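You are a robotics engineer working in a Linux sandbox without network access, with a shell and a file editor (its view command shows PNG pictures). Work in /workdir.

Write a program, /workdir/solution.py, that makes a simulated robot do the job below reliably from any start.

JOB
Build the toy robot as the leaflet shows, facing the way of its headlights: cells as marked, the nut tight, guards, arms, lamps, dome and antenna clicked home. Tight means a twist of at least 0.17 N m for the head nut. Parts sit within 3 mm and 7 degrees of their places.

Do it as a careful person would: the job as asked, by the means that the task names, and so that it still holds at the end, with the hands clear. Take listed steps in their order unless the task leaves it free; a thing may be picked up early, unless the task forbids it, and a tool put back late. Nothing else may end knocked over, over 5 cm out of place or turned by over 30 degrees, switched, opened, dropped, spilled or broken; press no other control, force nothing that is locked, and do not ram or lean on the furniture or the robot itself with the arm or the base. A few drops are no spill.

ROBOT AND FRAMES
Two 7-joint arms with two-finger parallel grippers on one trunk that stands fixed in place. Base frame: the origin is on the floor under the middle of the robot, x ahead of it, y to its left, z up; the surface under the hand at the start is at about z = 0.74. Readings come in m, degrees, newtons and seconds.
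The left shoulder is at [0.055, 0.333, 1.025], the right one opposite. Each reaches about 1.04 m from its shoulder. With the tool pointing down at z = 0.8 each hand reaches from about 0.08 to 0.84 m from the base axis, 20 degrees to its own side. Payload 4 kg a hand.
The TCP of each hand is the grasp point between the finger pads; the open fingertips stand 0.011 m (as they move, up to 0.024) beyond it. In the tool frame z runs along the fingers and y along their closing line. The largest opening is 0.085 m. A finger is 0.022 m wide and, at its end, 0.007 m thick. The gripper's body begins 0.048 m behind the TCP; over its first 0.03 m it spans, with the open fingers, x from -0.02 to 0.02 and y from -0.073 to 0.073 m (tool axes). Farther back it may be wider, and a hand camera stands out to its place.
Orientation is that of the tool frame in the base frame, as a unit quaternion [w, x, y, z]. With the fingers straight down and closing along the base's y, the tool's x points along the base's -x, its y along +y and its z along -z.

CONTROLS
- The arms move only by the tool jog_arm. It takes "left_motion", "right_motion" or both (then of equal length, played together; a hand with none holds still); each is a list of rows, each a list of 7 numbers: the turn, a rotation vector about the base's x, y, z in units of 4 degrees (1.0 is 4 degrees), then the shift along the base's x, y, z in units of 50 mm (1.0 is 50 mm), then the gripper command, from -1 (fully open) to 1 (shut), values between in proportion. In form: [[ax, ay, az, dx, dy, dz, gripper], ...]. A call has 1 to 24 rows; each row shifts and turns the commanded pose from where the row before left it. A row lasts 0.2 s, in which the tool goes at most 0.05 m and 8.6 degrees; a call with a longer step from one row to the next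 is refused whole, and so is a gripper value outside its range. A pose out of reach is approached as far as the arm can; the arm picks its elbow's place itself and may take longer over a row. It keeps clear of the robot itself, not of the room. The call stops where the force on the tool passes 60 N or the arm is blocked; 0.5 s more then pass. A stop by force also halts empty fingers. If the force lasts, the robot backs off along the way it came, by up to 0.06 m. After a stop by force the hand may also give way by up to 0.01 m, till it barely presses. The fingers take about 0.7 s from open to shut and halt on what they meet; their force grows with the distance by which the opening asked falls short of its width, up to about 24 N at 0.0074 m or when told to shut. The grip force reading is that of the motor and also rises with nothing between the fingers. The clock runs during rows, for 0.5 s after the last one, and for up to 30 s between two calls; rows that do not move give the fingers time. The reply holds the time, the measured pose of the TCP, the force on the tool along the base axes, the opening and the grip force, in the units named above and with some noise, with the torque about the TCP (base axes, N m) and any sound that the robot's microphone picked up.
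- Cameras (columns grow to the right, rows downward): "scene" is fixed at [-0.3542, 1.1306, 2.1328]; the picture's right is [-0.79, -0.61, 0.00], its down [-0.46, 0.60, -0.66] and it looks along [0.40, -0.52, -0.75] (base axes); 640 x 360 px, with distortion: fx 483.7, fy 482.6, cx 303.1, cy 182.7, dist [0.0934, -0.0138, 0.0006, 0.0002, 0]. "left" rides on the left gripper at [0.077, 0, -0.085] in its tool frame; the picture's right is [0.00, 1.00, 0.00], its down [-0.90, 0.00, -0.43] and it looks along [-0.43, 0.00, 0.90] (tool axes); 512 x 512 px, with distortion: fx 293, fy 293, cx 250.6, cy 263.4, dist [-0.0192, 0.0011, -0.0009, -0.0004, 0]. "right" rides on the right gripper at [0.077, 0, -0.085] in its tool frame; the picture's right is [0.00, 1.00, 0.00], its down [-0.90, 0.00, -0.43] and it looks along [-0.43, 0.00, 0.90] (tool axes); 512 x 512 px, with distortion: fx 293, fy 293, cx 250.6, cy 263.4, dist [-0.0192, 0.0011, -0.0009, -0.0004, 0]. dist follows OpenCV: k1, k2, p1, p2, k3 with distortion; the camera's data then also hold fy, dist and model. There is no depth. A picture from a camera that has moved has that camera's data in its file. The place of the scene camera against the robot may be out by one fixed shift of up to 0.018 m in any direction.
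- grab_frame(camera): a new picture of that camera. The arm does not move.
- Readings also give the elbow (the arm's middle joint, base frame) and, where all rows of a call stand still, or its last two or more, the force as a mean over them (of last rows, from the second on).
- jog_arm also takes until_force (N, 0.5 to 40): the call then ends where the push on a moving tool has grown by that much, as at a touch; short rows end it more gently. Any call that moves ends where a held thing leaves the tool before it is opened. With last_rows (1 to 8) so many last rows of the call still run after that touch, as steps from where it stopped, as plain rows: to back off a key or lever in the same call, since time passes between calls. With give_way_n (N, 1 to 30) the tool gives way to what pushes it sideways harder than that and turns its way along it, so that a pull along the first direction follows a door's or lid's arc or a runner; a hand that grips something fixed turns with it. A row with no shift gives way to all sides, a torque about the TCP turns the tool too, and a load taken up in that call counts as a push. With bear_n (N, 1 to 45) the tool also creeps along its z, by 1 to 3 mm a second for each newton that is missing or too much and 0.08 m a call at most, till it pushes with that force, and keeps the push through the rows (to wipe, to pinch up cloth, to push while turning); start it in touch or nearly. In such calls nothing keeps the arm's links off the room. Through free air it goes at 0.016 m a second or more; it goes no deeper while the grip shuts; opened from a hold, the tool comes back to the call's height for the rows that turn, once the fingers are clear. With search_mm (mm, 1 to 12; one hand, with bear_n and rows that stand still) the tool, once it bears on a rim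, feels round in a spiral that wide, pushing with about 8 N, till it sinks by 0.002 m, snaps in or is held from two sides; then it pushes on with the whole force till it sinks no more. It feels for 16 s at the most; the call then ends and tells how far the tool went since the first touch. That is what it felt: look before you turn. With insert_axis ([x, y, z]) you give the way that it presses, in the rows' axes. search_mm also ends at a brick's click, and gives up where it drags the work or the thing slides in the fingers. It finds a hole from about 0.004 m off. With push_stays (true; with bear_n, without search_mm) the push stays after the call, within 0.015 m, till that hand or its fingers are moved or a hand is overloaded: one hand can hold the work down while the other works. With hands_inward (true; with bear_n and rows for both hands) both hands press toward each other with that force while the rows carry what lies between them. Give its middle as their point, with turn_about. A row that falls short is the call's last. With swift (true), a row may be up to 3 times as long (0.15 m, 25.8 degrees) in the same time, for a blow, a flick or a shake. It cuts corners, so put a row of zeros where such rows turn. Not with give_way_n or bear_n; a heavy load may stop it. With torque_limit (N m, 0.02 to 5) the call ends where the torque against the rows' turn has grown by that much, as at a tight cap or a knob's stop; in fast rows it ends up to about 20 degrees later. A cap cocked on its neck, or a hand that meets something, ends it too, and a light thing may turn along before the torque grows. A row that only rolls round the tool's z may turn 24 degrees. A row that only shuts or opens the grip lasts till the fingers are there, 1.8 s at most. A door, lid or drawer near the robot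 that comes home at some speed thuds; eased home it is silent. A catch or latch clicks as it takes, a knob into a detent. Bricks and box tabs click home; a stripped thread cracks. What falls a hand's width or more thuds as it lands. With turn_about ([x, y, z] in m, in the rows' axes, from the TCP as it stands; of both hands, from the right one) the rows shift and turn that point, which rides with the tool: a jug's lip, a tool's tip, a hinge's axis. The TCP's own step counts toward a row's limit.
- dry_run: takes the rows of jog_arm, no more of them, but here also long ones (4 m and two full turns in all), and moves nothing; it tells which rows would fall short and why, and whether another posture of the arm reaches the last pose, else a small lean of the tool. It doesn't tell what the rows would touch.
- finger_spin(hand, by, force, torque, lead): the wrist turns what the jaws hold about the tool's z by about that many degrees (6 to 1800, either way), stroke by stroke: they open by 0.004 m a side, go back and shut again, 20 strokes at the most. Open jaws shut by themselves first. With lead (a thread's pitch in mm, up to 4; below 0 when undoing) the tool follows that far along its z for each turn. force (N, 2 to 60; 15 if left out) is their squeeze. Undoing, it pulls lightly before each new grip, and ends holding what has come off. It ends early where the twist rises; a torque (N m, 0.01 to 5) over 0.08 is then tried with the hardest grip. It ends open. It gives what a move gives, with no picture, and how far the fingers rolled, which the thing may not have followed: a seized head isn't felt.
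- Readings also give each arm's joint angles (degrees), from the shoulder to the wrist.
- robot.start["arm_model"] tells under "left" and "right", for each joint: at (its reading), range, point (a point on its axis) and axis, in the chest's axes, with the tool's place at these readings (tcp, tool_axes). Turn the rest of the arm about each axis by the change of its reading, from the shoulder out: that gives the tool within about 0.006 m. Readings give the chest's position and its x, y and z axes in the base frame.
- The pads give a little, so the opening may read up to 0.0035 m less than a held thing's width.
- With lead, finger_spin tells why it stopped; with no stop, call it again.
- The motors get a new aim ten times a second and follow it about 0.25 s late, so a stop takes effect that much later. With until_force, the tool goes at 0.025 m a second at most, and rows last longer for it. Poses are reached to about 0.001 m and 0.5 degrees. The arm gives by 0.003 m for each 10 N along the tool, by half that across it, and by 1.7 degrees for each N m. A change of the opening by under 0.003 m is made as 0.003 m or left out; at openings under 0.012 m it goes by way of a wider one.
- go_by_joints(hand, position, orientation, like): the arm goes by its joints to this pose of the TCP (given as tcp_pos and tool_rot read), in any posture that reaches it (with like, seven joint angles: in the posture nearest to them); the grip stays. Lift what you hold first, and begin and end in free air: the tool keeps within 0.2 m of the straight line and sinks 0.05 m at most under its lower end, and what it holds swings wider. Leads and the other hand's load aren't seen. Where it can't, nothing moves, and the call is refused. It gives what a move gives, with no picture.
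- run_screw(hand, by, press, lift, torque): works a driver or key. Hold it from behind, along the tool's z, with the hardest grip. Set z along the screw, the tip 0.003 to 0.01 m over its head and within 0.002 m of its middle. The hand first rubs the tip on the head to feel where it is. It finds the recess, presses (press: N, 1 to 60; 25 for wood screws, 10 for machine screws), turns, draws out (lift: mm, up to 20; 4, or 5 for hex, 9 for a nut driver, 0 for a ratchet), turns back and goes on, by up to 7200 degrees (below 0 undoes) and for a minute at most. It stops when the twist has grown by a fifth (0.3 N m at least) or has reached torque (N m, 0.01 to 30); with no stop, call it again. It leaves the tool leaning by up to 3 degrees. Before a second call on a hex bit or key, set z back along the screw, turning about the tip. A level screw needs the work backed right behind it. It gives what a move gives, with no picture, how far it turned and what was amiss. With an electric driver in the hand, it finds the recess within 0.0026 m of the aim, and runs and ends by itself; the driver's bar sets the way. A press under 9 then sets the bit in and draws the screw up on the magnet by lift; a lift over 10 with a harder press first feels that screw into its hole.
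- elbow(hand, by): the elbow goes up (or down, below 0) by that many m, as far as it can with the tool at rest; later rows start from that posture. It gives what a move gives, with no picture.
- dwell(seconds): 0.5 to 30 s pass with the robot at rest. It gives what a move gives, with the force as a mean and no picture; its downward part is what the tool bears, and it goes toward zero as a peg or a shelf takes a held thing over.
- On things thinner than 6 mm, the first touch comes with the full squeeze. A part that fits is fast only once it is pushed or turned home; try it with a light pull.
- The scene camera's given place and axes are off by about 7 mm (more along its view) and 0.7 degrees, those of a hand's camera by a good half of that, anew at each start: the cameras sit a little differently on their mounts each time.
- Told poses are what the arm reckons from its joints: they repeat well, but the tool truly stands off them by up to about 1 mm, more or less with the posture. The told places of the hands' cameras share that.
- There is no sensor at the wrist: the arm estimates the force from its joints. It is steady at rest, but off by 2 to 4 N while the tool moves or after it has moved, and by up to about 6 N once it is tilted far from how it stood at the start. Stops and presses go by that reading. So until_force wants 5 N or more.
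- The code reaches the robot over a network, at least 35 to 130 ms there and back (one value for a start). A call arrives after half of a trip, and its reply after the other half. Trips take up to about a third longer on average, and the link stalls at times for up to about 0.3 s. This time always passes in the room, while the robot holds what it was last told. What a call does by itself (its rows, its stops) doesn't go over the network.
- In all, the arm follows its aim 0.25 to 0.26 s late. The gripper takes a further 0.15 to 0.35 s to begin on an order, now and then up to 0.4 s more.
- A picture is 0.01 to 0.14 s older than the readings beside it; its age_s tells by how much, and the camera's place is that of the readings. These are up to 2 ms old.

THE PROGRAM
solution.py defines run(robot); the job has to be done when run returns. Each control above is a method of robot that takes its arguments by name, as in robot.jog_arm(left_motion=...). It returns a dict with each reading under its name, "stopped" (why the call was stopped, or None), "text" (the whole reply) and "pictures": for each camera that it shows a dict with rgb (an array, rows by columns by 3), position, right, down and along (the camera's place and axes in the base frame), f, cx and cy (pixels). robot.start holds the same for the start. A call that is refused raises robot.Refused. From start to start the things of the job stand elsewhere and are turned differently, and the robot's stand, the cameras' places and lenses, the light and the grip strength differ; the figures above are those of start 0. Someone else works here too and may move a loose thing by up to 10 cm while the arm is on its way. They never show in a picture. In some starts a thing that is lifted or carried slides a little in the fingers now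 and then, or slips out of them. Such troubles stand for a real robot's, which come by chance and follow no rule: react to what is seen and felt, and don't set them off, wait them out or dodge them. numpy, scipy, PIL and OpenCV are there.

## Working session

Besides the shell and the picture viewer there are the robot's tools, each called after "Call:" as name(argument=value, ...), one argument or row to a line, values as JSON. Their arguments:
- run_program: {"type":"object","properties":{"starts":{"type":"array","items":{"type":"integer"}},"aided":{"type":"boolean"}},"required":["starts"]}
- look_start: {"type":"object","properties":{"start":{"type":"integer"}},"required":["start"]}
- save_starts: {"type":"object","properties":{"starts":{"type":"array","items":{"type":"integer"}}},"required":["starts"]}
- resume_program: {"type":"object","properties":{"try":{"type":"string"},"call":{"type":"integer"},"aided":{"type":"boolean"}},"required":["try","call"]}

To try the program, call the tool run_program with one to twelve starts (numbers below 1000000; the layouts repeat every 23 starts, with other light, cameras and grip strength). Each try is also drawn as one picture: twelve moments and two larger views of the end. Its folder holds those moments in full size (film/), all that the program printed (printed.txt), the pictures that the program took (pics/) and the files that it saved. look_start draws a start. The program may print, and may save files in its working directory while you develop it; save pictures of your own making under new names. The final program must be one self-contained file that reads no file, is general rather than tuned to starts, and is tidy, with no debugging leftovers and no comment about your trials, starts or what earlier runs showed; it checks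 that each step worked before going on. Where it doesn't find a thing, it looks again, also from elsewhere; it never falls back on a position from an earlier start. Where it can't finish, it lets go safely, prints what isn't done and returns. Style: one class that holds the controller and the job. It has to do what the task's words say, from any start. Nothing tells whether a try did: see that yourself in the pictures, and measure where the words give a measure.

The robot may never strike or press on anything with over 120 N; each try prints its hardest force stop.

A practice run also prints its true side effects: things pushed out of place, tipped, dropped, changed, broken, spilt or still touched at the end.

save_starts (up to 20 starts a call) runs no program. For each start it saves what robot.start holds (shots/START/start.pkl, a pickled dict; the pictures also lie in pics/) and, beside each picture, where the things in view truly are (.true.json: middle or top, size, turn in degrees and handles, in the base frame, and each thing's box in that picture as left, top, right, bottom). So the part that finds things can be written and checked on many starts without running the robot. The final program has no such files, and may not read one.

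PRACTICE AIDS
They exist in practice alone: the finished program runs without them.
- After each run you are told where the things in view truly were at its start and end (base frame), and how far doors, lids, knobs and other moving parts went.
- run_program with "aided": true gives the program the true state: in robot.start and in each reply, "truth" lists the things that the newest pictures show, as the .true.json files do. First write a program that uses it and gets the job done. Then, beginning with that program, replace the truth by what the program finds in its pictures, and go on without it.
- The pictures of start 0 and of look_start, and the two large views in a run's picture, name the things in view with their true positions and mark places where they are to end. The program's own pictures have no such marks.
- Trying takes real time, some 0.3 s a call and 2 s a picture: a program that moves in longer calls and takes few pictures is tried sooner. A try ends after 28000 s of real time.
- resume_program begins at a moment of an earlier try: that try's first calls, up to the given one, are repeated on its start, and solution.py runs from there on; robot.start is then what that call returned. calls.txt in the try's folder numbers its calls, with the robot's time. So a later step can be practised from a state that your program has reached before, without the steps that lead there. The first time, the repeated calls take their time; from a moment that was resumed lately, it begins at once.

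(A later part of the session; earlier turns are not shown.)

Call:
run_program(
  starts=[138,140,141,146,147,149,150,151,155,157,158,160],
  aided=true,
)

```text
start 138: the program ran to its end; ended at 1712 s after 949 calls; force stops 0; side effects: none; picture: runs/019_start138/film.png
truly, at the start (base frame, m): robot drive base middle [0.458, 0.123, 0.857], turned -3.0 degrees; round cell middle [0.269, 0.569, 0.761], turned 95.0 degrees; round cell middle [0.371, 0.311, 0.761], turned 42.0 degrees; battery cover middle [0.379, 0.505, 0.765], turned -73.0 degrees; waist ring middle [0.483, 0.588, 0.753], turned -32.0 degrees; robot torso middle [0.453, 0.33, 0.782], turned -90.0 degrees; chest panel middle [0.273, 0.3, 0.775], turned -90.0 degrees; robot backpack middle [0.387, -0.044, 0.773], turned -173.0 degrees; neck ring middle [0.321, 0.13, 0.754], turned -93.0 degrees; robot head middle [0.502, 0.464, 0.77], turned -10.0 degrees; robot claw middle [0.522, -0.247, 0.753], turned -46.0 degrees; robot claw middle [0.354, -0.141, 0.754], turned -163.0 degrees; track guard middle [0.312, 0.011, 0.754], turned 94.0 degrees; track guard middle [0.504, -0.106, 0.754], turned -163.0 degrees; head nut middle [0.225, 0.302, 0.749], turned 122.0 degrees; robot arm middle [0.226, -0.108, 0.757], turned -21.0 degrees
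truly, at the end (base frame, m): robot drive base middle [0.459, 0.123, 0.857], turned -3.0 degrees; battery cover middle [0.459, 0.124, 0.805], turned 177.0 degrees; waist ring middle [0.459, 0.124, 0.831], turned -155.0 degrees; robot torso middle [0.459, 0.124, 0.874], turned -3.0 degrees; robot backpack middle [0.462, 0.162, 0.877], turned -3.0 degrees; neck ring middle [0.459, 0.124, 0.914], turned 49.0 degrees; robot head middle [0.459, 0.124, 0.942], turned -3.0 degrees; robot claw middle [0.403, 0.049, 0.9], turned -3.0 degrees; robot claw middle [0.507, 0.043, 0.9], turned -3.0 degrees; track guard middle [0.402, 0.126, 0.795], turned -3.0 degrees; track guard middle [0.516, 0.12, 0.795], turned 177.0 degrees; robot arm middle [0.406, 0.096, 0.896], turned -3.0 degrees; red ear lamp middle [0.423, 0.126, 0.954], turned 149.0 degrees; robot arm middle [0.509, 0.09, 0.896], turned -3.0 degrees; green ear lamp middle [0.496, 0.122, 0.954], turned -173.0 degrees; head dome middle [0.459, 0.124, 0.975], turned -78.0 degrees
right cell: the cell is not where it was
backpack: the backpack slipped out of the fingers
LEFT []
t=1712 cpu=145

start 140: the program ran to its end; ended at 1230 s after 601 calls; force stops 0; side effects: none; picture: runs/019_start140/film.png
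truly, at the start (base frame, m): robot drive base middle [0.631, 0.188, 0.857], turned 90.0 degrees; round cell middle [0.381, 0.584, 0.753], turned -145.0 degrees; round cell middle [0.389, 0.407, 0.761], turned 148.0 degrees; battery cover middle [0.486, 0.534, 0.765], turned 3.0 degrees; waist ring middle [0.509, 0.261, 0.757], turned -166.0 degrees; robot torso middle [0.629, 0.314, 0.782], turned 14.0 degrees; chest panel middle [0.423, 0.3, 0.775], turned -90.0 degrees; robot backpack middle [0.579, -0.281, 0.773], turned -124.0 degrees; neck ring middle [0.381, 0.282, 0.752], turned 142.0 degrees; robot head middle [0.562, 0.443, 0.77], turned -23.0 degrees; robot claw middle [0.518, -0.177, 0.754], turned 70.0 degrees; robot claw middle [0.671, 0.001, 0.753], turned -104.0 degrees; track guard middle [0.42, 0.076, 0.754], turned -38.0 degrees; track guard middle [0.567, -0.01, 0.754], turned 154.0 degrees; head nut middle [0.665, 0.429, 0.757], turned -81.0 degrees; robot arm middle [0.597, -0.12, 0.759], turned -90.0 degrees
truly, at the end (base frame, m): robot drive base middle [0.631, 0.188, 0.857], turned 90.0 degrees; battery cover middle [0.631, 0.189, 0.805], turned 90.0 degrees; waist ring middle [0.631, 0.189, 0.831], turned 44.0 degrees; robot torso middle [0.632, 0.189, 0.874], turned 89.0 degrees; chest panel middle [0.585, 0.397, 0.774], turned -49.0 degrees; robot backpack middle [0.594, 0.189, 0.877], turned 89.0 degrees; neck ring middle [0.381, 0.282, 0.752], turned 142.0 degrees; robot head middle [0.562, 0.443, 0.77], turned -23.0 degrees; robot claw middle [0.518, -0.177, 0.754], turned 70.0 degrees; robot claw middle [0.671, 0.002, 0.753], turned -104.0 degrees; track guard middle [0.631, 0.245, 0.795], turned 90.0 degrees; track guard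 middle [0.631, 0.131, 0.795], turned -90.0 degrees; head nut middle [0.665, 0.429, 0.757], turned -81.0 degrees; robot arm middle [0.598, -0.12, 0.759], turned -90.0 degrees; red ear lamp middle [0.452, 0.306, 0.755], turned -92.0 degrees; robot arm middle [0.689, -0.202, 0.757], turned 57.0 degrees
panel: the panel slipped out of the fingers
panel: no hand can fit the panel as it lies
panel: the panel is not where it was
panel: the panel was not found
panel: the panel is not where it was
panel: no hand can fit the panel as it lies
panel: no hand can fit the panel as it lies
panel: no hand can fit the panel as it lies
panel: the panel is not where it was
panel: no hand can fit the panel as it lies
panel: no hand can fit the panel as it lies
panel: no hand can fit the panel as it lies
LEFT ['panel', 'neck ring', 'head', 'nut', 'left arm', 'right arm', 'left claw', 'right claw', 'green lamp', 'red lamp', 'dome', 'antenna']
t=1230 cpu=795

start 141: the program ran to its end; ended at 1842 s after 1035 calls; force stops 0; side effects: none; picture: runs/019_start141/film.png
truly, at the start (base frame, m): robot drive base middle [0.633, 0.058, 0.857], turned 92.0 degrees; round cell middle [0.369, 0.329, 0.753], turned -86.0 degrees; round cell middle [0.618, 0.363, 0.761], turned -178.0 degrees; battery cover middle [0.445, 0.442, 0.763], turned -60.0 degrees; waist ring middle [0.567, 0.427, 0.755], turned -148.0 degrees; robot torso middle [0.637, 0.248, 0.782], turned 176.0 degrees; chest panel middle [0.423, 0.15, 0.775], turned -90.0 degrees; robot backpack middle [0.588, -0.262, 0.773], turned 104.0 degrees; neck ring middle [0.431, 0.329, 0.754], turned 12.0 degrees; robot head middle [0.51, 0.192, 0.77], turned -117.0 degrees; robot claw middle [0.395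, 0.052, 0.754], turned -148.0 degrees; robot claw middle [0.37, -0.197, 0.746], turned -157.0 degrees; track guard middle [0.588, -0.14, 0.754], turned -90.0 degrees; track guard middle [0.588, -0.2, 0.754], turned -90.0 degrees; head nut middle [0.451, -0.043, 0.757], turned 25.0 degrees; robot arm middle [0.692, -0.368, 0.75], turned 100.0 degrees
truly, at the end (base frame, m): robot drive base middle [0.634, 0.059, 0.857], turned 92.0 degrees; battery cover middle [0.635, 0.059, 0.805], turned 92.0 degrees; robot torso middle [0.635, 0.059, 0.874], turned 90.0 degrees; chest panel middle [0.66, 0.059, 0.879], turned 90.0 degrees; robot backpack middle [0.597, 0.059, 0.877], turned 90.0 degrees; robot head middle [0.635, 0.059, 0.942], turned 92.0 degrees; robot claw middle [0.712, 0.111, 0.9], turned 90.0 degrees; robot claw middle [0.713, 0.008, 0.9], turned 90.0 degrees; track guard middle [0.633, 0.116, 0.795], turned 92.0 degrees; track guard middle [0.636, 0.002, 0.795], turned 91.0 degrees; robot arm middle [0.665, 0.007, 0.896], turned 90.0 degrees; robot arm middle [0.665, 0.111, 0.896], turned 90.0 degrees; green ear lamp middle [0.634, 0.095, 0.954], turned -79.0 degrees; head dome middle [0.635, 0.059, 0.975], turned 15.0 degrees; robot antenna middle [0.591, 0.059, 0.936], turned 120.0 degrees
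head: the head lies otherwise than planned
dome: the dome slipped out of the fingers
LEFT []
t=1842 cpu=207

start 146: the program ran to its end; ended at 1758 s after 982 calls; force stops 0; side effects: none; picture: runs/019_start146/film.png
truly, at the start (base frame, m): robot drive base middle [0.568, 0.09, 0.857], turned -90.0 degrees; round cell middle [0.398, 0.66, 0.753], turned 9.0 degrees; round cell middle [0.506, 0.243, 0.761], turned -21.0 degrees; battery cover middle [0.572, 0.413, 0.765], turned -163.0 degrees; waist ring middle [0.452, 0.331, 0.757], turned -165.0 degrees; robot torso middle [0.625, 0.308, 0.782], turned 166.0 degrees; chest panel middle [0.423, 0.25, 0.775], turned -90.0 degrees; robot backpack middle [0.378, -0.263, 0.771], turned 142.0 degrees; neck ring middle [0.369, 0.027, 0.746], turned -94.0 degrees; robot head middle [0.639, 0.526, 0.769], turned 68.0 degrees; robot claw middle [0.464, -0.34, 0.754], turned -64.0 degrees; robot claw middle [0.38, -0.104, 0.752], turned -132.0 degrees; track guard middle [0.599, -0.04, 0.754], turned 99.0 degrees; track guard middle [0.522, -0.153, 0.754], turned 165.0 degrees; head nut middle [0.454, -0.005, 0.757], turned -118.0 degrees; robot arm middle [0.609, -0.162, 0.759], turned 66.0 degrees
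truly, at the end (base frame, m): robot drive base middle [0.569, 0.09, 0.857], turned -90.0 degrees; battery cover middle [0.569, 0.09, 0.805], turned -90.0 degrees; robot torso middle [0.569, 0.09, 0.874], turned -90.0 degrees; chest panel middle [0.544, 0.09, 0.879], turned -90.0 degrees; robot backpack middle [0.607, 0.089, 0.877], turned -90.0 degrees; robot head middle [0.569, 0.09, 0.942], turned -90.0 degrees; robot claw middle [0.491, 0.142, 0.9], turned -91.0 degrees; robot claw middle [0.491, 0.038, 0.9], turned -89.0 degrees; track guard middle [0.569, 0.033, 0.795], turned 90.0 degrees; track guard middle [0.569, 0.147, 0.795], turned 90.0 degrees; robot arm middle [0.539, 0.142, 0.896], turned -90.0 degrees; red ear lamp middle [0.569, 0.126, 0.954], turned 144.0 degrees; robot arm middle [0.539, 0.038, 0.896], turned -90.0 degrees; green ear lamp middle [0.569, 0.053, 0.954], turned 66.0 degrees; head dome middle [0.569, 0.09, 0.975], turned 107.0 degrees; robot antenna middle [0.613, 0.089, 0.936], turned -119.0 degrees
left guard: the fingers missed the guard
right guard: the guard lies otherwise than planned
right guard: the guard lies otherwise than planned
backpack: the backpack lies otherwise than planned
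right claw: the claw slipped out of the fingers
red lamp: the red lamp has shifted too far in the fingers
LEFT []
t=1758 cpu=200

start 147: the program ran to its end; ended at 2230 s after 1327 calls; force stops 0; side effects: toy claw1 on the floor; picture: runs/019_start147/film.png
truly, at the start (base frame, m): robot drive base middle [0.519, 0.162, 0.857], turned 71.0 degrees; round cell middle [0.305, 0.588, 0.758], turned 96.0 degrees; round cell middle [0.39, 0.198, 0.761], turned 28.0 degrees; battery cover middle [0.438, 0.509, 0.765], turned -96.0 degrees; waist ring middle [0.278, 0.439, 0.755], turned 137.0 degrees; robot torso middle [0.509, 0.375, 0.782], turned 33.0 degrees; chest panel middle [0.323, 0.3, 0.775], turned -90.0 degrees; robot backpack middle [0.37, -0.009, 0.773], turned -12.0 degrees; neck ring middle [0.278, 0.51, 0.751], turned 55.0 degrees; robot head middle [0.517, 0.568, 0.77], turned 93.0 degrees; robot claw middle [0.341, 0.052, 0.754], turned 28.0 degrees; robot claw middle [0.272, 0.163, 0.751], turned 55.0 degrees; track guard middle [0.356, -0.144, 0.754], turned -175.0 degrees; track guard middle [0.502, -0.038, 0.754], turned -81.0 degrees; head nut middle [0.356, 0.437, 0.757], turned -108.0 degrees; robot arm middle [0.557, -0.203, 0.759], turned -177.0 degrees
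truly, at the end (base frame, m): robot drive base middle [0.52, 0.162, 0.857], turned 71.0 degrees; battery cover middle [0.52, 0.162, 0.805], turned 71.0 degrees; waist ring middle [0.52, 0.162, 0.831], turned -110.0 degrees; robot torso middle [0.52, 0.162, 0.874], turned 72.0 degrees; chest panel middle [0.544, 0.154, 0.879], turned 72.0 degrees; robot backpack middle [0.484, 0.174, 0.877], turned 72.0 degrees; neck ring middle [0.52, 0.162, 0.914], turned 64.0 degrees; robot head middle [0.52, 0.162, 0.942], turned 71.0 degrees; robot claw middle [0.61, 0.187, 0.9], turned 72.0 degrees; track guard middle [0.502, 0.108, 0.795], turned 71.0 degrees; track guard middle [0.538, 0.216, 0.795], turned -109.0 degrees; head nut middle [0.52, 0.162, 0.967], turned -33.0 degrees; robot arm middle [0.565, 0.202, 0.896], turned 72.0 degrees; red ear lamp middle [0.359, 0.381, 0.755], turned -5.0 degrees; robot arm middle [0.533, 0.103, 0.896], turned 72.0 degrees; green ear lamp middle [0.328, 0.186, 0.755], turned -105.0 degrees
right guard: the guard slipped out of the fingers
right cell: the cell slipped out of the fingers
panel: the panel slipped out of the fingers
right claw: the claw slipped out of the fingers
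right claw: the claw was not found
right claw: the claw was not found
right claw: the claw was not found
right claw: the claw was not found
right claw: the claw was not found
right claw: the claw was not found
right claw: the claw was not found
right claw: the claw was not found
right claw: the claw was not found
right claw: the claw was not found
right claw: the claw was not found
LEFT ['right claw', 'green lamp', 'red lamp', 'dome', 'antenna']
t=2230 cpu=154

start 149: the program ran to its end; ended at 1536 s after 863 calls; force stops 0; side effects: none; picture: runs/019_start149/film.png
truly, at the start (base frame, m): robot drive base middle [0.53, 0.134, 0.857], turned 94.0 degrees; round cell middle [0.362, 0.549, 0.761], turned -69.0 degrees; round cell middle [0.412, 0.183, 0.761], turned -44.0 degrees; battery cover middle [0.284, 0.415, 0.765], turned 91.0 degrees; waist ring middle [0.43, 0.593, 0.749], turned -90.0 degrees; robot torso middle [0.497, 0.387, 0.782], turned 98.0 degrees; chest panel middle [0.324, 0.294, 0.775], turned -90.0 degrees; robot backpack middle [0.529, -0.239, 0.773], turned -120.0 degrees; neck ring middle [0.404, 0.284, 0.754], turned -90.0 degrees; robot head middle [0.52, 0.581, 0.767], turned 3.0 degrees; robot claw middle [0.286, 0.106, 0.753], turned 119.0 degrees; robot claw middle [0.545, -0.095, 0.754], turned -161.0 degrees; track guard middle [0.286, -0.173, 0.753], turned 164.0 degrees; track guard middle [0.354, 0.003, 0.754], turned -178.0 degrees; head nut middle [0.586, 0.313, 0.752], turned -90.0 degrees; robot arm middle [0.423, -0.127, 0.759], turned 169.0 degrees
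truly, at the end (base frame, m): robot drive base middle [0.531, 0.134, 0.857], turned 94.0 degrees; battery cover middle [0.53, 0.134, 0.805], turned 94.0 degrees; waist ring middle [0.531, 0.134, 0.831], turned 61.0 degrees; robot torso middle [0.53, 0.134, 0.874], turned 94.0 degrees; chest panel middle [0.556, 0.136, 0.879], turned 94.0 degrees; robot backpack middle [0.492, 0.132, 0.877], turned 94.0 degrees; neck ring middle [0.53, 0.134, 0.914], turned 6.0 degrees; robot head middle [0.53, 0.134, 0.942], turned 94.0 degrees; robot claw middle [0.612, 0.087, 0.9], turned 94.0 degrees; robot claw middle [0.605, 0.191, 0.9], turned 94.0 degrees; track guard middle [0.534, 0.078, 0.795], turned -86.0 degrees; track guard middle [0.527, 0.191, 0.795], turned -86.0 degrees; robot arm middle [0.557, 0.188, 0.896], turned 94.0 degrees; red ear lamp middle [0.533, 0.098, 0.954], turned -128.0 degrees; robot arm middle [0.564, 0.084, 0.896], turned 94.0 degrees; green ear lamp middle [0.528, 0.171, 0.954], turned 92.0 degrees
LEFT []
t=1536 cpu=127

start 150: the program ran to its end; ended at 1679 s after 968 calls; force stops 0; side effects: none; picture: runs/019_start150/film.png
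truly, at the start (base frame, m): robot drive base middle [0.416, 0.02, 0.857], turned -89.0 degrees; round cell middle [0.276, 0.416, 0.761], turned -17.0 degrees; round cell middle [0.235, 0.313, 0.761], turned 168.0 degrees; battery cover middle [0.358, 0.369, 0.765], turned -89.0 degrees; waist ring middle [0.298, 0.1, 0.757], turned 140.0 degrees; robot torso middle [0.45, 0.21, 0.782], turned -89.0 degrees; chest panel middle [0.27, 0.178, 0.775], turned -89.0 degrees; robot backpack middle [0.253, -0.373, 0.773], turned -119.0 degrees; neck ring middle [0.323, 0.199, 0.754], turned -66.0 degrees; robot head middle [0.47, 0.407, 0.77], turned -138.0 degrees; robot claw middle [0.452, -0.25, 0.754], turned 119.0 degrees; robot claw middle [0.528, -0.323, 0.751], turned -178.0 degrees; track guard middle [0.313, -0.121, 0.754], turned 42.0 degrees; track guard middle [0.525, 0.021, 0.752], turned -168.0 degrees; head nut middle [0.377, 0.154, 0.757], turned -62.0 degrees; robot arm middle [0.383, -0.267, 0.759], turned 163.0 degrees
truly, at the end (base frame, m): robot drive base middle [0.448, -0.044, 0.857], turned -144.0 degrees; battery cover middle [0.448, -0.044, 0.805], turned 36.0 degrees; waist ring middle [0.447, -0.043, 0.831], turned -62.0 degrees; robot torso middle [0.448, -0.044, 0.874], turned -144.0 degrees; chest panel middle [0.433, -0.024, 0.879], turned -144.0 degrees; robot backpack middle [0.47, -0.075, 0.877], turned -144.0 degrees; neck ring middle [0.448, -0.044, 0.914], turned 59.0 degrees; robot head middle [0.448, -0.044, 0.942], turned -144.0 degrees; robot claw middle [0.36, -0.011, 0.9], turned -144.0 degrees; robot claw middle [0.445, 0.05, 0.9], turned -145.0 degrees; track guard middle [0.494, -0.01, 0.795], turned 36.0 degrees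; track guard middle [0.402, -0.078, 0.795], turned 36.0 degrees; robot arm middle [0.388, -0.05, 0.896], turned -144.0 degrees; robot arm middle [0.472, 0.011, 0.896], turned -145.0 degrees; green ear lamp middle [0.418, -0.065, 0.954], turned -154.0 degrees; head dome middle [0.448, -0.044, 0.975], turned 123.0 degrees
backpack: the backpack slipped out of the fingers
red lamp: the red lamp has shifted too far in the fingers
the toy is not where it was
LEFT []
t=1679 cpu=152

start 151: the program ran to its end; ended at 1808 s after 1030 calls; force stops 0; side effects: none; picture: runs/019_start151/film.png
truly, at the start (base frame, m): robot drive base middle [0.518, 0.14, 0.857], turned -90.0 degrees; round cell middle [0.466, 0.432, 0.761], turned 59.0 degrees; round cell middle [0.374, 0.385, 0.761], turned -4.0 degrees; battery cover middle [0.473, 0.576, 0.764], turned 93.0 degrees; waist ring middle [0.46, 0.303, 0.757], turned 42.0 degrees; robot torso middle [0.582, 0.318, 0.782], turned -156.0 degrees; chest panel middle [0.373, 0.3, 0.775], turned -90.0 degrees; robot backpack middle [0.643, -0.083, 0.768], turned 15.0 degrees; neck ring middle [0.321, 0.225, 0.75], turned -56.0 degrees; robot head middle [0.591, 0.537, 0.77], turned 142.0 degrees; robot claw middle [0.427, -0.309, 0.75], turned 129.0 degrees; robot claw middle [0.35, -0.097, 0.754], turned -176.0 degrees; track guard middle [0.569, 0.015, 0.754], turned 109.0 degrees; track guard middle [0.538, -0.05, 0.754], turned -90.0 degrees; head nut middle [0.356, 0.434, 0.757], turned -52.0 degrees; robot arm middle [0.591, -0.249, 0.759], turned -59.0 degrees
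truly, at the end (base frame, m): robot drive base middle [0.53, 0.134, 0.857], turned -81.0 degrees; battery cover middle [0.53, 0.134, 0.805], turned 99.0 degrees; waist ring middle [0.53, 0.134, 0.831], turned -156.0 degrees; robot torso middle [0.53, 0.134, 0.874], turned -81.0 degrees; chest panel middle [0.505, 0.129, 0.879], turned -81.0 degrees; robot backpack middle [0.568, 0.139, 0.877], turned -81.0 degrees; robot head middle [0.53, 0.134, 0.942], turned -81.0 degrees; robot claw middle [0.445, 0.171, 0.9], turned -76.0 degrees; robot claw middle [0.462, 0.069, 0.9], turned -79.0 degrees; track guard middle [0.521, 0.19, 0.795], turned -81.0 degrees; track guard middle [0.539, 0.078, 0.795], turned 99.0 degrees; robot arm middle [0.492, 0.18, 0.896], turned -80.0 degrees; red ear lamp middle [0.524, 0.17, 0.954], turned 141.0 degrees; robot arm middle [0.508, 0.077, 0.896], turned -81.0 degrees; head dome middle [0.53, 0.134, 0.975], turned 20.0 degrees; robot antenna middle [0.573, 0.14, 0.936], turned 34.0 degrees
green lamp: the green lamp lies otherwise than planned
antenna: the antenna did not go in
antenna: the left hand found no way
antenna: the left hand found no way
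LEFT []
t=1808 cpu=152

start 155: the program ran to its end; ended at 1779 s after 1046 calls; force stops 0; side effects: none; picture: runs/019_start155/film.png
truly, at the start (base frame, m): robot drive base middle [0.566, 0.045, 0.857], turned -131.0 degrees; round cell middle [0.468, 0.485, 0.758], turned -91.0 degrees; round cell middle [0.357, 0.458, 0.761], turned 171.0 degrees; battery cover middle [0.463, 0.39, 0.765], turned -90.0 degrees; waist ring middle [0.427, 0.279, 0.757], turned 81.0 degrees; robot torso middle [0.553, 0.23, 0.782], turned -90.0 degrees; chest panel middle [0.373, 0.2, 0.775], turned -90.0 degrees; robot backpack middle [0.506, -0.094, 0.773], turned -13.0 degrees; neck ring middle [0.426, 0.159, 0.754], turned -33.0 degrees; robot head middle [0.563, 0.36, 0.77], turned 123.0 degrees; robot claw middle [0.342, -0.282, 0.754], turned 115.0 degrees; robot claw middle [0.372, -0.396, 0.752], turned -131.0 degrees; track guard middle [0.625, -0.187, 0.752], turned 179.0 degrees; track guard middle [0.616, -0.374, 0.754], turned 12.0 degrees; head nut middle [0.347, 0.142, 0.757], turned -66.0 degrees; robot arm middle [0.374, -0.178, 0.759], turned -170.0 degrees
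truly, at the end (base frame, m): robot drive base middle [0.567, 0.045, 0.857], turned -131.0 degrees; battery cover middle [0.567, 0.044, 0.805], turned 48.0 degrees; waist ring middle [0.567, 0.044, 0.831], turned -178.0 degrees; robot torso middle [0.567, 0.044, 0.874], turned -132.0 degrees; chest panel middle [0.548, 0.061, 0.879], turned -132.0 degrees; robot head middle [0.567, 0.044, 0.942], turned -132.0 degrees; robot claw middle [0.474, 0.058, 0.9], turned -132.0 degrees; robot claw middle [0.545, 0.136, 0.9], turned -132.0 degrees; track guard middle [0.605, 0.087, 0.795], turned -131.0 degrees; track guard middle [0.529, 0.002, 0.795], turned 49.0 degrees; robot arm middle [0.51, 0.026, 0.896], turned -132.0 degrees; red ear lamp middle [0.591, 0.072, 0.954], turned 54.0 degrees; robot arm middle [0.579, 0.103, 0.896], turned -132.0 degrees; green ear lamp middle [0.543, 0.017, 0.954], turned 13.0 degrees; head dome middle [0.567, 0.044, 0.975], turned -159.0 degrees; robot antenna middle [0.6, 0.015, 0.936], turned -115.0 degrees
right arm: no hand can fit the right arm as it lies
right arm: the arm slipped out of the fingers
green lamp: the green lamp did not go in
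LEFT []
t=1779 cpu=187

start 157: the program ran to its end; ended at 1404 s after 796 calls; force stops 0; side effects: none; picture: runs/019_start157/film.png
truly, at the start (base frame, m): robot drive base middle [0.468, 0.14, 0.857], turned -90.0 degrees; round cell middle [0.399, 0.616, 0.753], turned -113.0 degrees; round cell middle [0.415, 0.277, 0.761], turned 48.0 degrees; battery cover middle [0.34, 0.576, 0.764], turned 16.0 degrees; waist ring middle [0.316, 0.161, 0.757], turned 73.0 degrees; robot torso middle [0.503, 0.33, 0.782], turned -90.0 degrees; chest panel middle [0.323, 0.3, 0.775], turned -90.0 degrees; robot backpack middle [0.472, -0.167, 0.773], turned 28.0 degrees; neck ring middle [0.283, 0.091, 0.752], turned -19.0 degrees; robot head middle [0.544, 0.46, 0.77], turned 136.0 degrees; robot claw middle [0.574, -0.272, 0.752], turned 146.0 degrees; robot claw middle [0.381, -0.011, 0.754], turned 73.0 degrees; track guard middle [0.401, -0.225, 0.754], turned 180.0 degrees; track guard middle [0.51, -0.01, 0.754], turned 173.0 degrees; head nut middle [0.272, -0.013, 0.749], turned 89.0 degrees; robot arm middle [0.454, -0.05, 0.759], turned 10.0 degrees
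truly, at the end (base frame, m): robot drive base middle [0.469, 0.141, 0.857], turned -90.0 degrees; battery cover middle [0.468, 0.141, 0.805], turned -90.0 degrees; waist ring middle [0.469, 0.141, 0.831], turned 100.0 degrees; robot torso middle [0.469, 0.14, 0.874], turned -90.0 degrees; chest panel middle [0.434, 0.14, 0.814], turned -90.0 degrees; robot backpack middle [0.507, 0.14, 0.877], turned -90.0 degrees; neck ring middle [0.283, 0.091, 0.752], turned -19.0 degrees; robot head middle [0.544, 0.46, 0.77], turned 136.0 degrees; robot claw middle [0.574, -0.271, 0.752], turned 147.0 degrees; robot claw middle [0.381, -0.011, 0.754], turned 73.0 degrees; track guard middle [0.468, 0.198, 0.795], turned 91.0 degrees; track guard middle [0.469, 0.084, 0.795], turned -90.0 degrees; head nut middle [0.272, -0.013, 0.749], turned 89.0 degrees; robot arm middle [0.454, -0.05, 0.759], turned 10.0 degrees; red ear lamp middle [0.273, -0.093, 0.75], turned 172.0 degrees; robot arm middle [0.583, -0.113, 0.755], turned -176.0 degrees
panel: the panel slipped out of the fingers
panel: the panel is not on the toy
panel: the panel is not where it was
panel: the panel is not where it was
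panel: the panel is not where it was
panel: the panel is not where it was
panel: the panel is not where it was
panel: the panel was not found
panel: the panel was not found
panel: the panel is not where it was
panel: the panel was not found
panel: the panel is not where it was
LEFT ['panel', 'neck ring', 'head', 'nut', 'left arm', 'right arm', 'left claw', 'right claw', 'green lamp', 'red lamp', 'dome', 'antenna']
t=1404 cpu=224

start 158: the program ran to its end; ended at 1700 s after 967 calls; force stops 0; side effects: none; picture: runs/019_start158/film.png
truly, at the start (base frame, m): robot drive base middle [0.673, 0.061, 0.857], turned -66.0 degrees; round cell middle [0.653, 0.369, 0.761], turned 135.0 degrees; round cell middle [0.514, 0.142, 0.761], turned 177.0 degrees; battery cover middle [0.547, 0.444, 0.765], turned -116.0 degrees; waist ring middle [0.545, 0.298, 0.757], turned -60.0 degrees; robot torso middle [0.653, 0.23, 0.782], turned -90.0 degrees; chest panel middle [0.473, 0.2, 0.775], turned -90.0 degrees; robot backpack middle [0.694, -0.376, 0.773], turned -93.0 degrees; neck ring middle [0.432, 0.394, 0.752], turned -153.0 degrees; robot head middle [0.663, 0.448, 0.77], turned 13.0 degrees; robot claw middle [0.487, 0.087, 0.754], turned -168.0 degrees; robot claw middle [0.683, -0.13, 0.754], turned -80.0 degrees; track guard middle [0.677, -0.058, 0.754], turned -91.0 degrees; track guard middle [0.592, -0.177, 0.754], turned 151.0 degrees; head nut middle [0.42, 0.149, 0.749], turned -19.0 degrees; robot arm middle [0.447, -0.075, 0.758], turned -105.0 degrees
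truly, at the end (base frame, m): robot drive base middle [0.675, 0.061, 0.857], turned -66.0 degrees; battery cover middle [0.675, 0.062, 0.805], turned 114.0 degrees; robot torso middle [0.676, 0.061, 0.874], turned -67.0 degrees; chest panel middle [0.652, 0.051, 0.879], turned -67.0 degrees; robot backpack middle [0.711, 0.076, 0.877], turned -67.0 degrees; robot head middle [0.676, 0.061, 0.942], turned -67.0 degrees; robot claw middle [0.584, 0.077, 0.9], turned -67.0 degrees; robot claw middle [0.624, -0.018, 0.9], turned -67.0 degrees; track guard middle [0.653, 0.113, 0.795], turned -66.0 degrees; track guard middle [0.698, 0.009, 0.795], turned -66.0 degrees; robot arm middle [0.668, 0.001, 0.896], turned -67.0 degrees; red ear lamp middle [0.661, 0.094, 0.954], turned 113.0 degrees; robot arm middle [0.627, 0.097, 0.896], turned -67.0 degrees; green ear lamp middle [0.69, 0.027, 0.954], turned 51.0 degrees; head dome middle [0.676, 0.061, 0.975], turned -108.0 degrees; robot antenna middle [0.716, 0.078, 0.936], turned -155.0 degrees
right arm: the arm is not where it was
LEFT []
t=1700 cpu=155

start 160: the program ran to its end; ended at 2157 s after 1274 calls; force stops 0; side effects: toy claw0 on the floor; picture: runs/019_start160/film.png
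truly, at the start (base frame, m): robot drive base middle [0.468, 0.1, 0.857], turned -89.0 degrees; round cell middle [0.273, 0.414, 0.759], turned 11.0 degrees; round cell middle [0.41, 0.205, 0.761], turned 155.0 degrees; battery cover middle [0.405, 0.536, 0.764], turned -44.0 degrees; waist ring middle [0.571, 0.064, 0.756], turned 1.0 degrees; robot torso middle [0.534, 0.235, 0.782], turned 160.0 degrees; chest panel middle [0.321, 0.259, 0.775], turned -89.0 degrees; robot backpack middle [0.327, -0.359, 0.765], turned -69.0 degrees; neck ring middle [0.332, 0.003, 0.754], turned 81.0 degrees; robot head middle [0.464, 0.42, 0.77], turned 32.0 degrees; robot claw middle [0.271, 0.236, 0.75], turned 31.0 degrees; robot claw middle [0.328, -0.134, 0.754], turned -168.0 degrees; track guard middle [0.588, -0.302, 0.752], turned -33.0 degrees; track guard middle [0.496, -0.044, 0.754], turned -39.0 degrees; head nut middle [0.326, 0.313, 0.757], turned 101.0 degrees; robot arm middle [0.566, -0.147, 0.759], turned -138.0 degrees
truly, at the end (base frame, m): robot drive base middle [0.468, 0.1, 0.857], turned -90.0 degrees; battery cover middle [0.468, 0.1, 0.805], turned 90.0 degrees; waist ring middle [0.468, 0.1, 0.831], turned -105.0 degrees; robot torso middle [0.468, 0.1, 0.874], turned -90.0 degrees; chest panel middle [0.443, 0.1, 0.879], turned -90.0 degrees; robot backpack middle [0.506, 0.1, 0.877], turned -90.0 degrees; neck ring middle [0.468, 0.1, 0.914], turned -95.0 degrees; robot head middle [0.468, 0.1, 0.942], turned -90.0 degrees; robot claw middle [0.241, 0.329, 0.006], turned 119.0 degrees; robot claw middle [0.39, 0.048, 0.9], turned -90.0 degrees; track guard middle [0.468, 0.043, 0.795], turned -90.0 degrees; track guard middle [0.468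, 0.157, 0.795], turned 90.0 degrees; head nut middle [0.468, 0.1, 0.967], turned -2.0 degrees; robot arm middle [0.438, 0.151, 0.896], turned -90.0 degrees; red ear lamp middle [0.301, -0.054, 0.755], turned -82.0 degrees; robot arm middle [0.438, 0.048, 0.896], turned -90.0 degrees
right claw: the claw slipped out of the fingers
right claw: the claw was not found
right claw: the claw was not found
right claw: the claw was not found
right claw: the claw was not found
right claw: the claw was not found
right claw: the claw was not found
right claw: the claw was not found
right claw: the claw was not found
right claw: the claw was not found
right claw: the claw was not found
right claw: the claw was not found
LEFT ['right claw', 'green lamp', 'red lamp', 'dome', 'antenna']
t=2157 cpu=156
```

```bash
cd /workdir; ls; ls runs | tail -30; wc -l src/*; cat dev/lg.py
```

```text
dev
log.txt
old
pics
runs
shots
solution.py
src
src_011
start0
view
012_start93
012_start95
012_start96
012_start98
013_start116
013_start117
013_start119
013_start120
013_start122
013_start125
013_start128
013_start130
013_start132
013_start135
015_start120
016_start132
017_start116
018_start120
019_start138
019_start140
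019_start141
019_start146
019_start147
019_start149
019_start150
019_start151
019_start155
019_start157
019_start158
019_start160
   116 src/a_head.py
    98 src/b_kin.py
   123 src/c_mesh.py
   182 src/d_shapes.py
   106 src/e_render.py
    97 src/f_colour.py
   149 src/g_fit.py
   325 src/h_find.py
   438 src/i_room.py
   708 src/j_job.py
  2342 total
import sys,re,glob
def nums(s): return [float(x) for x in re.findall(r'-?\d+\.\d',s)]
run=sys.argv[1]; only=[a for a in sys.argv[2:] if a!='-v']; full='-v' in sys.argv
for d in sorted(glob.glob(f'/workdir/runs/{run}*/log.txt')):
    print('#####',d.split('/')[-2]); t=open(d).read(); last=None; prevbad=False
    for blk in re.split(r'(?m)^(?===)',t):
        L=blk.split('\n'); head=L[0]
        if only and not any(o in head for o in only): continue
        out=[]; bad=False
        for l in L[1:]:
            m=re.search(r'\[([^\]]*\|[^\]]*)\] m=(\S+)',l); big=False
            if m:
                v=nums(m.group(1)); big=max(map(abs,v[:3]))>1.8 or max(map(abs,v[3:]))>2.5 or float(m.group(2))<0.4
            if re.search(r'FAIL|!!|RECOVER|Error|thud|crack|leant|RETAKE|REFUSED|60 N|blocked|REVIEW \[.[a-z]',l): bad=True
            if not full and re.match(r'\s+v\d+ (held|toy|inspect)',l) and not big and 'False' not in l: continue
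            if l.startswith('  taken') or not l: continue
            l=re.sub(r' +',' ',l).replace("jog_arm ",'').replace("'",'').replace('SETBACK RuntimeError','').replace('until_force','uf').replace('peck [0. 0. 0.]','')
            l=re.sub(r'\[ ','[',l); l=re.sub(r'\) \[(.*), (\S+, \S+)\]$',r') \2',l)
            if big and 'CHECK' in l: bad=True
            out.append(l[:190])
        if blk.count('lowered')>2: bad=True
        if (bad or only or head.startswith('survey')) and out!=last: print(head); print('\n'.join(out))
        last=out
```

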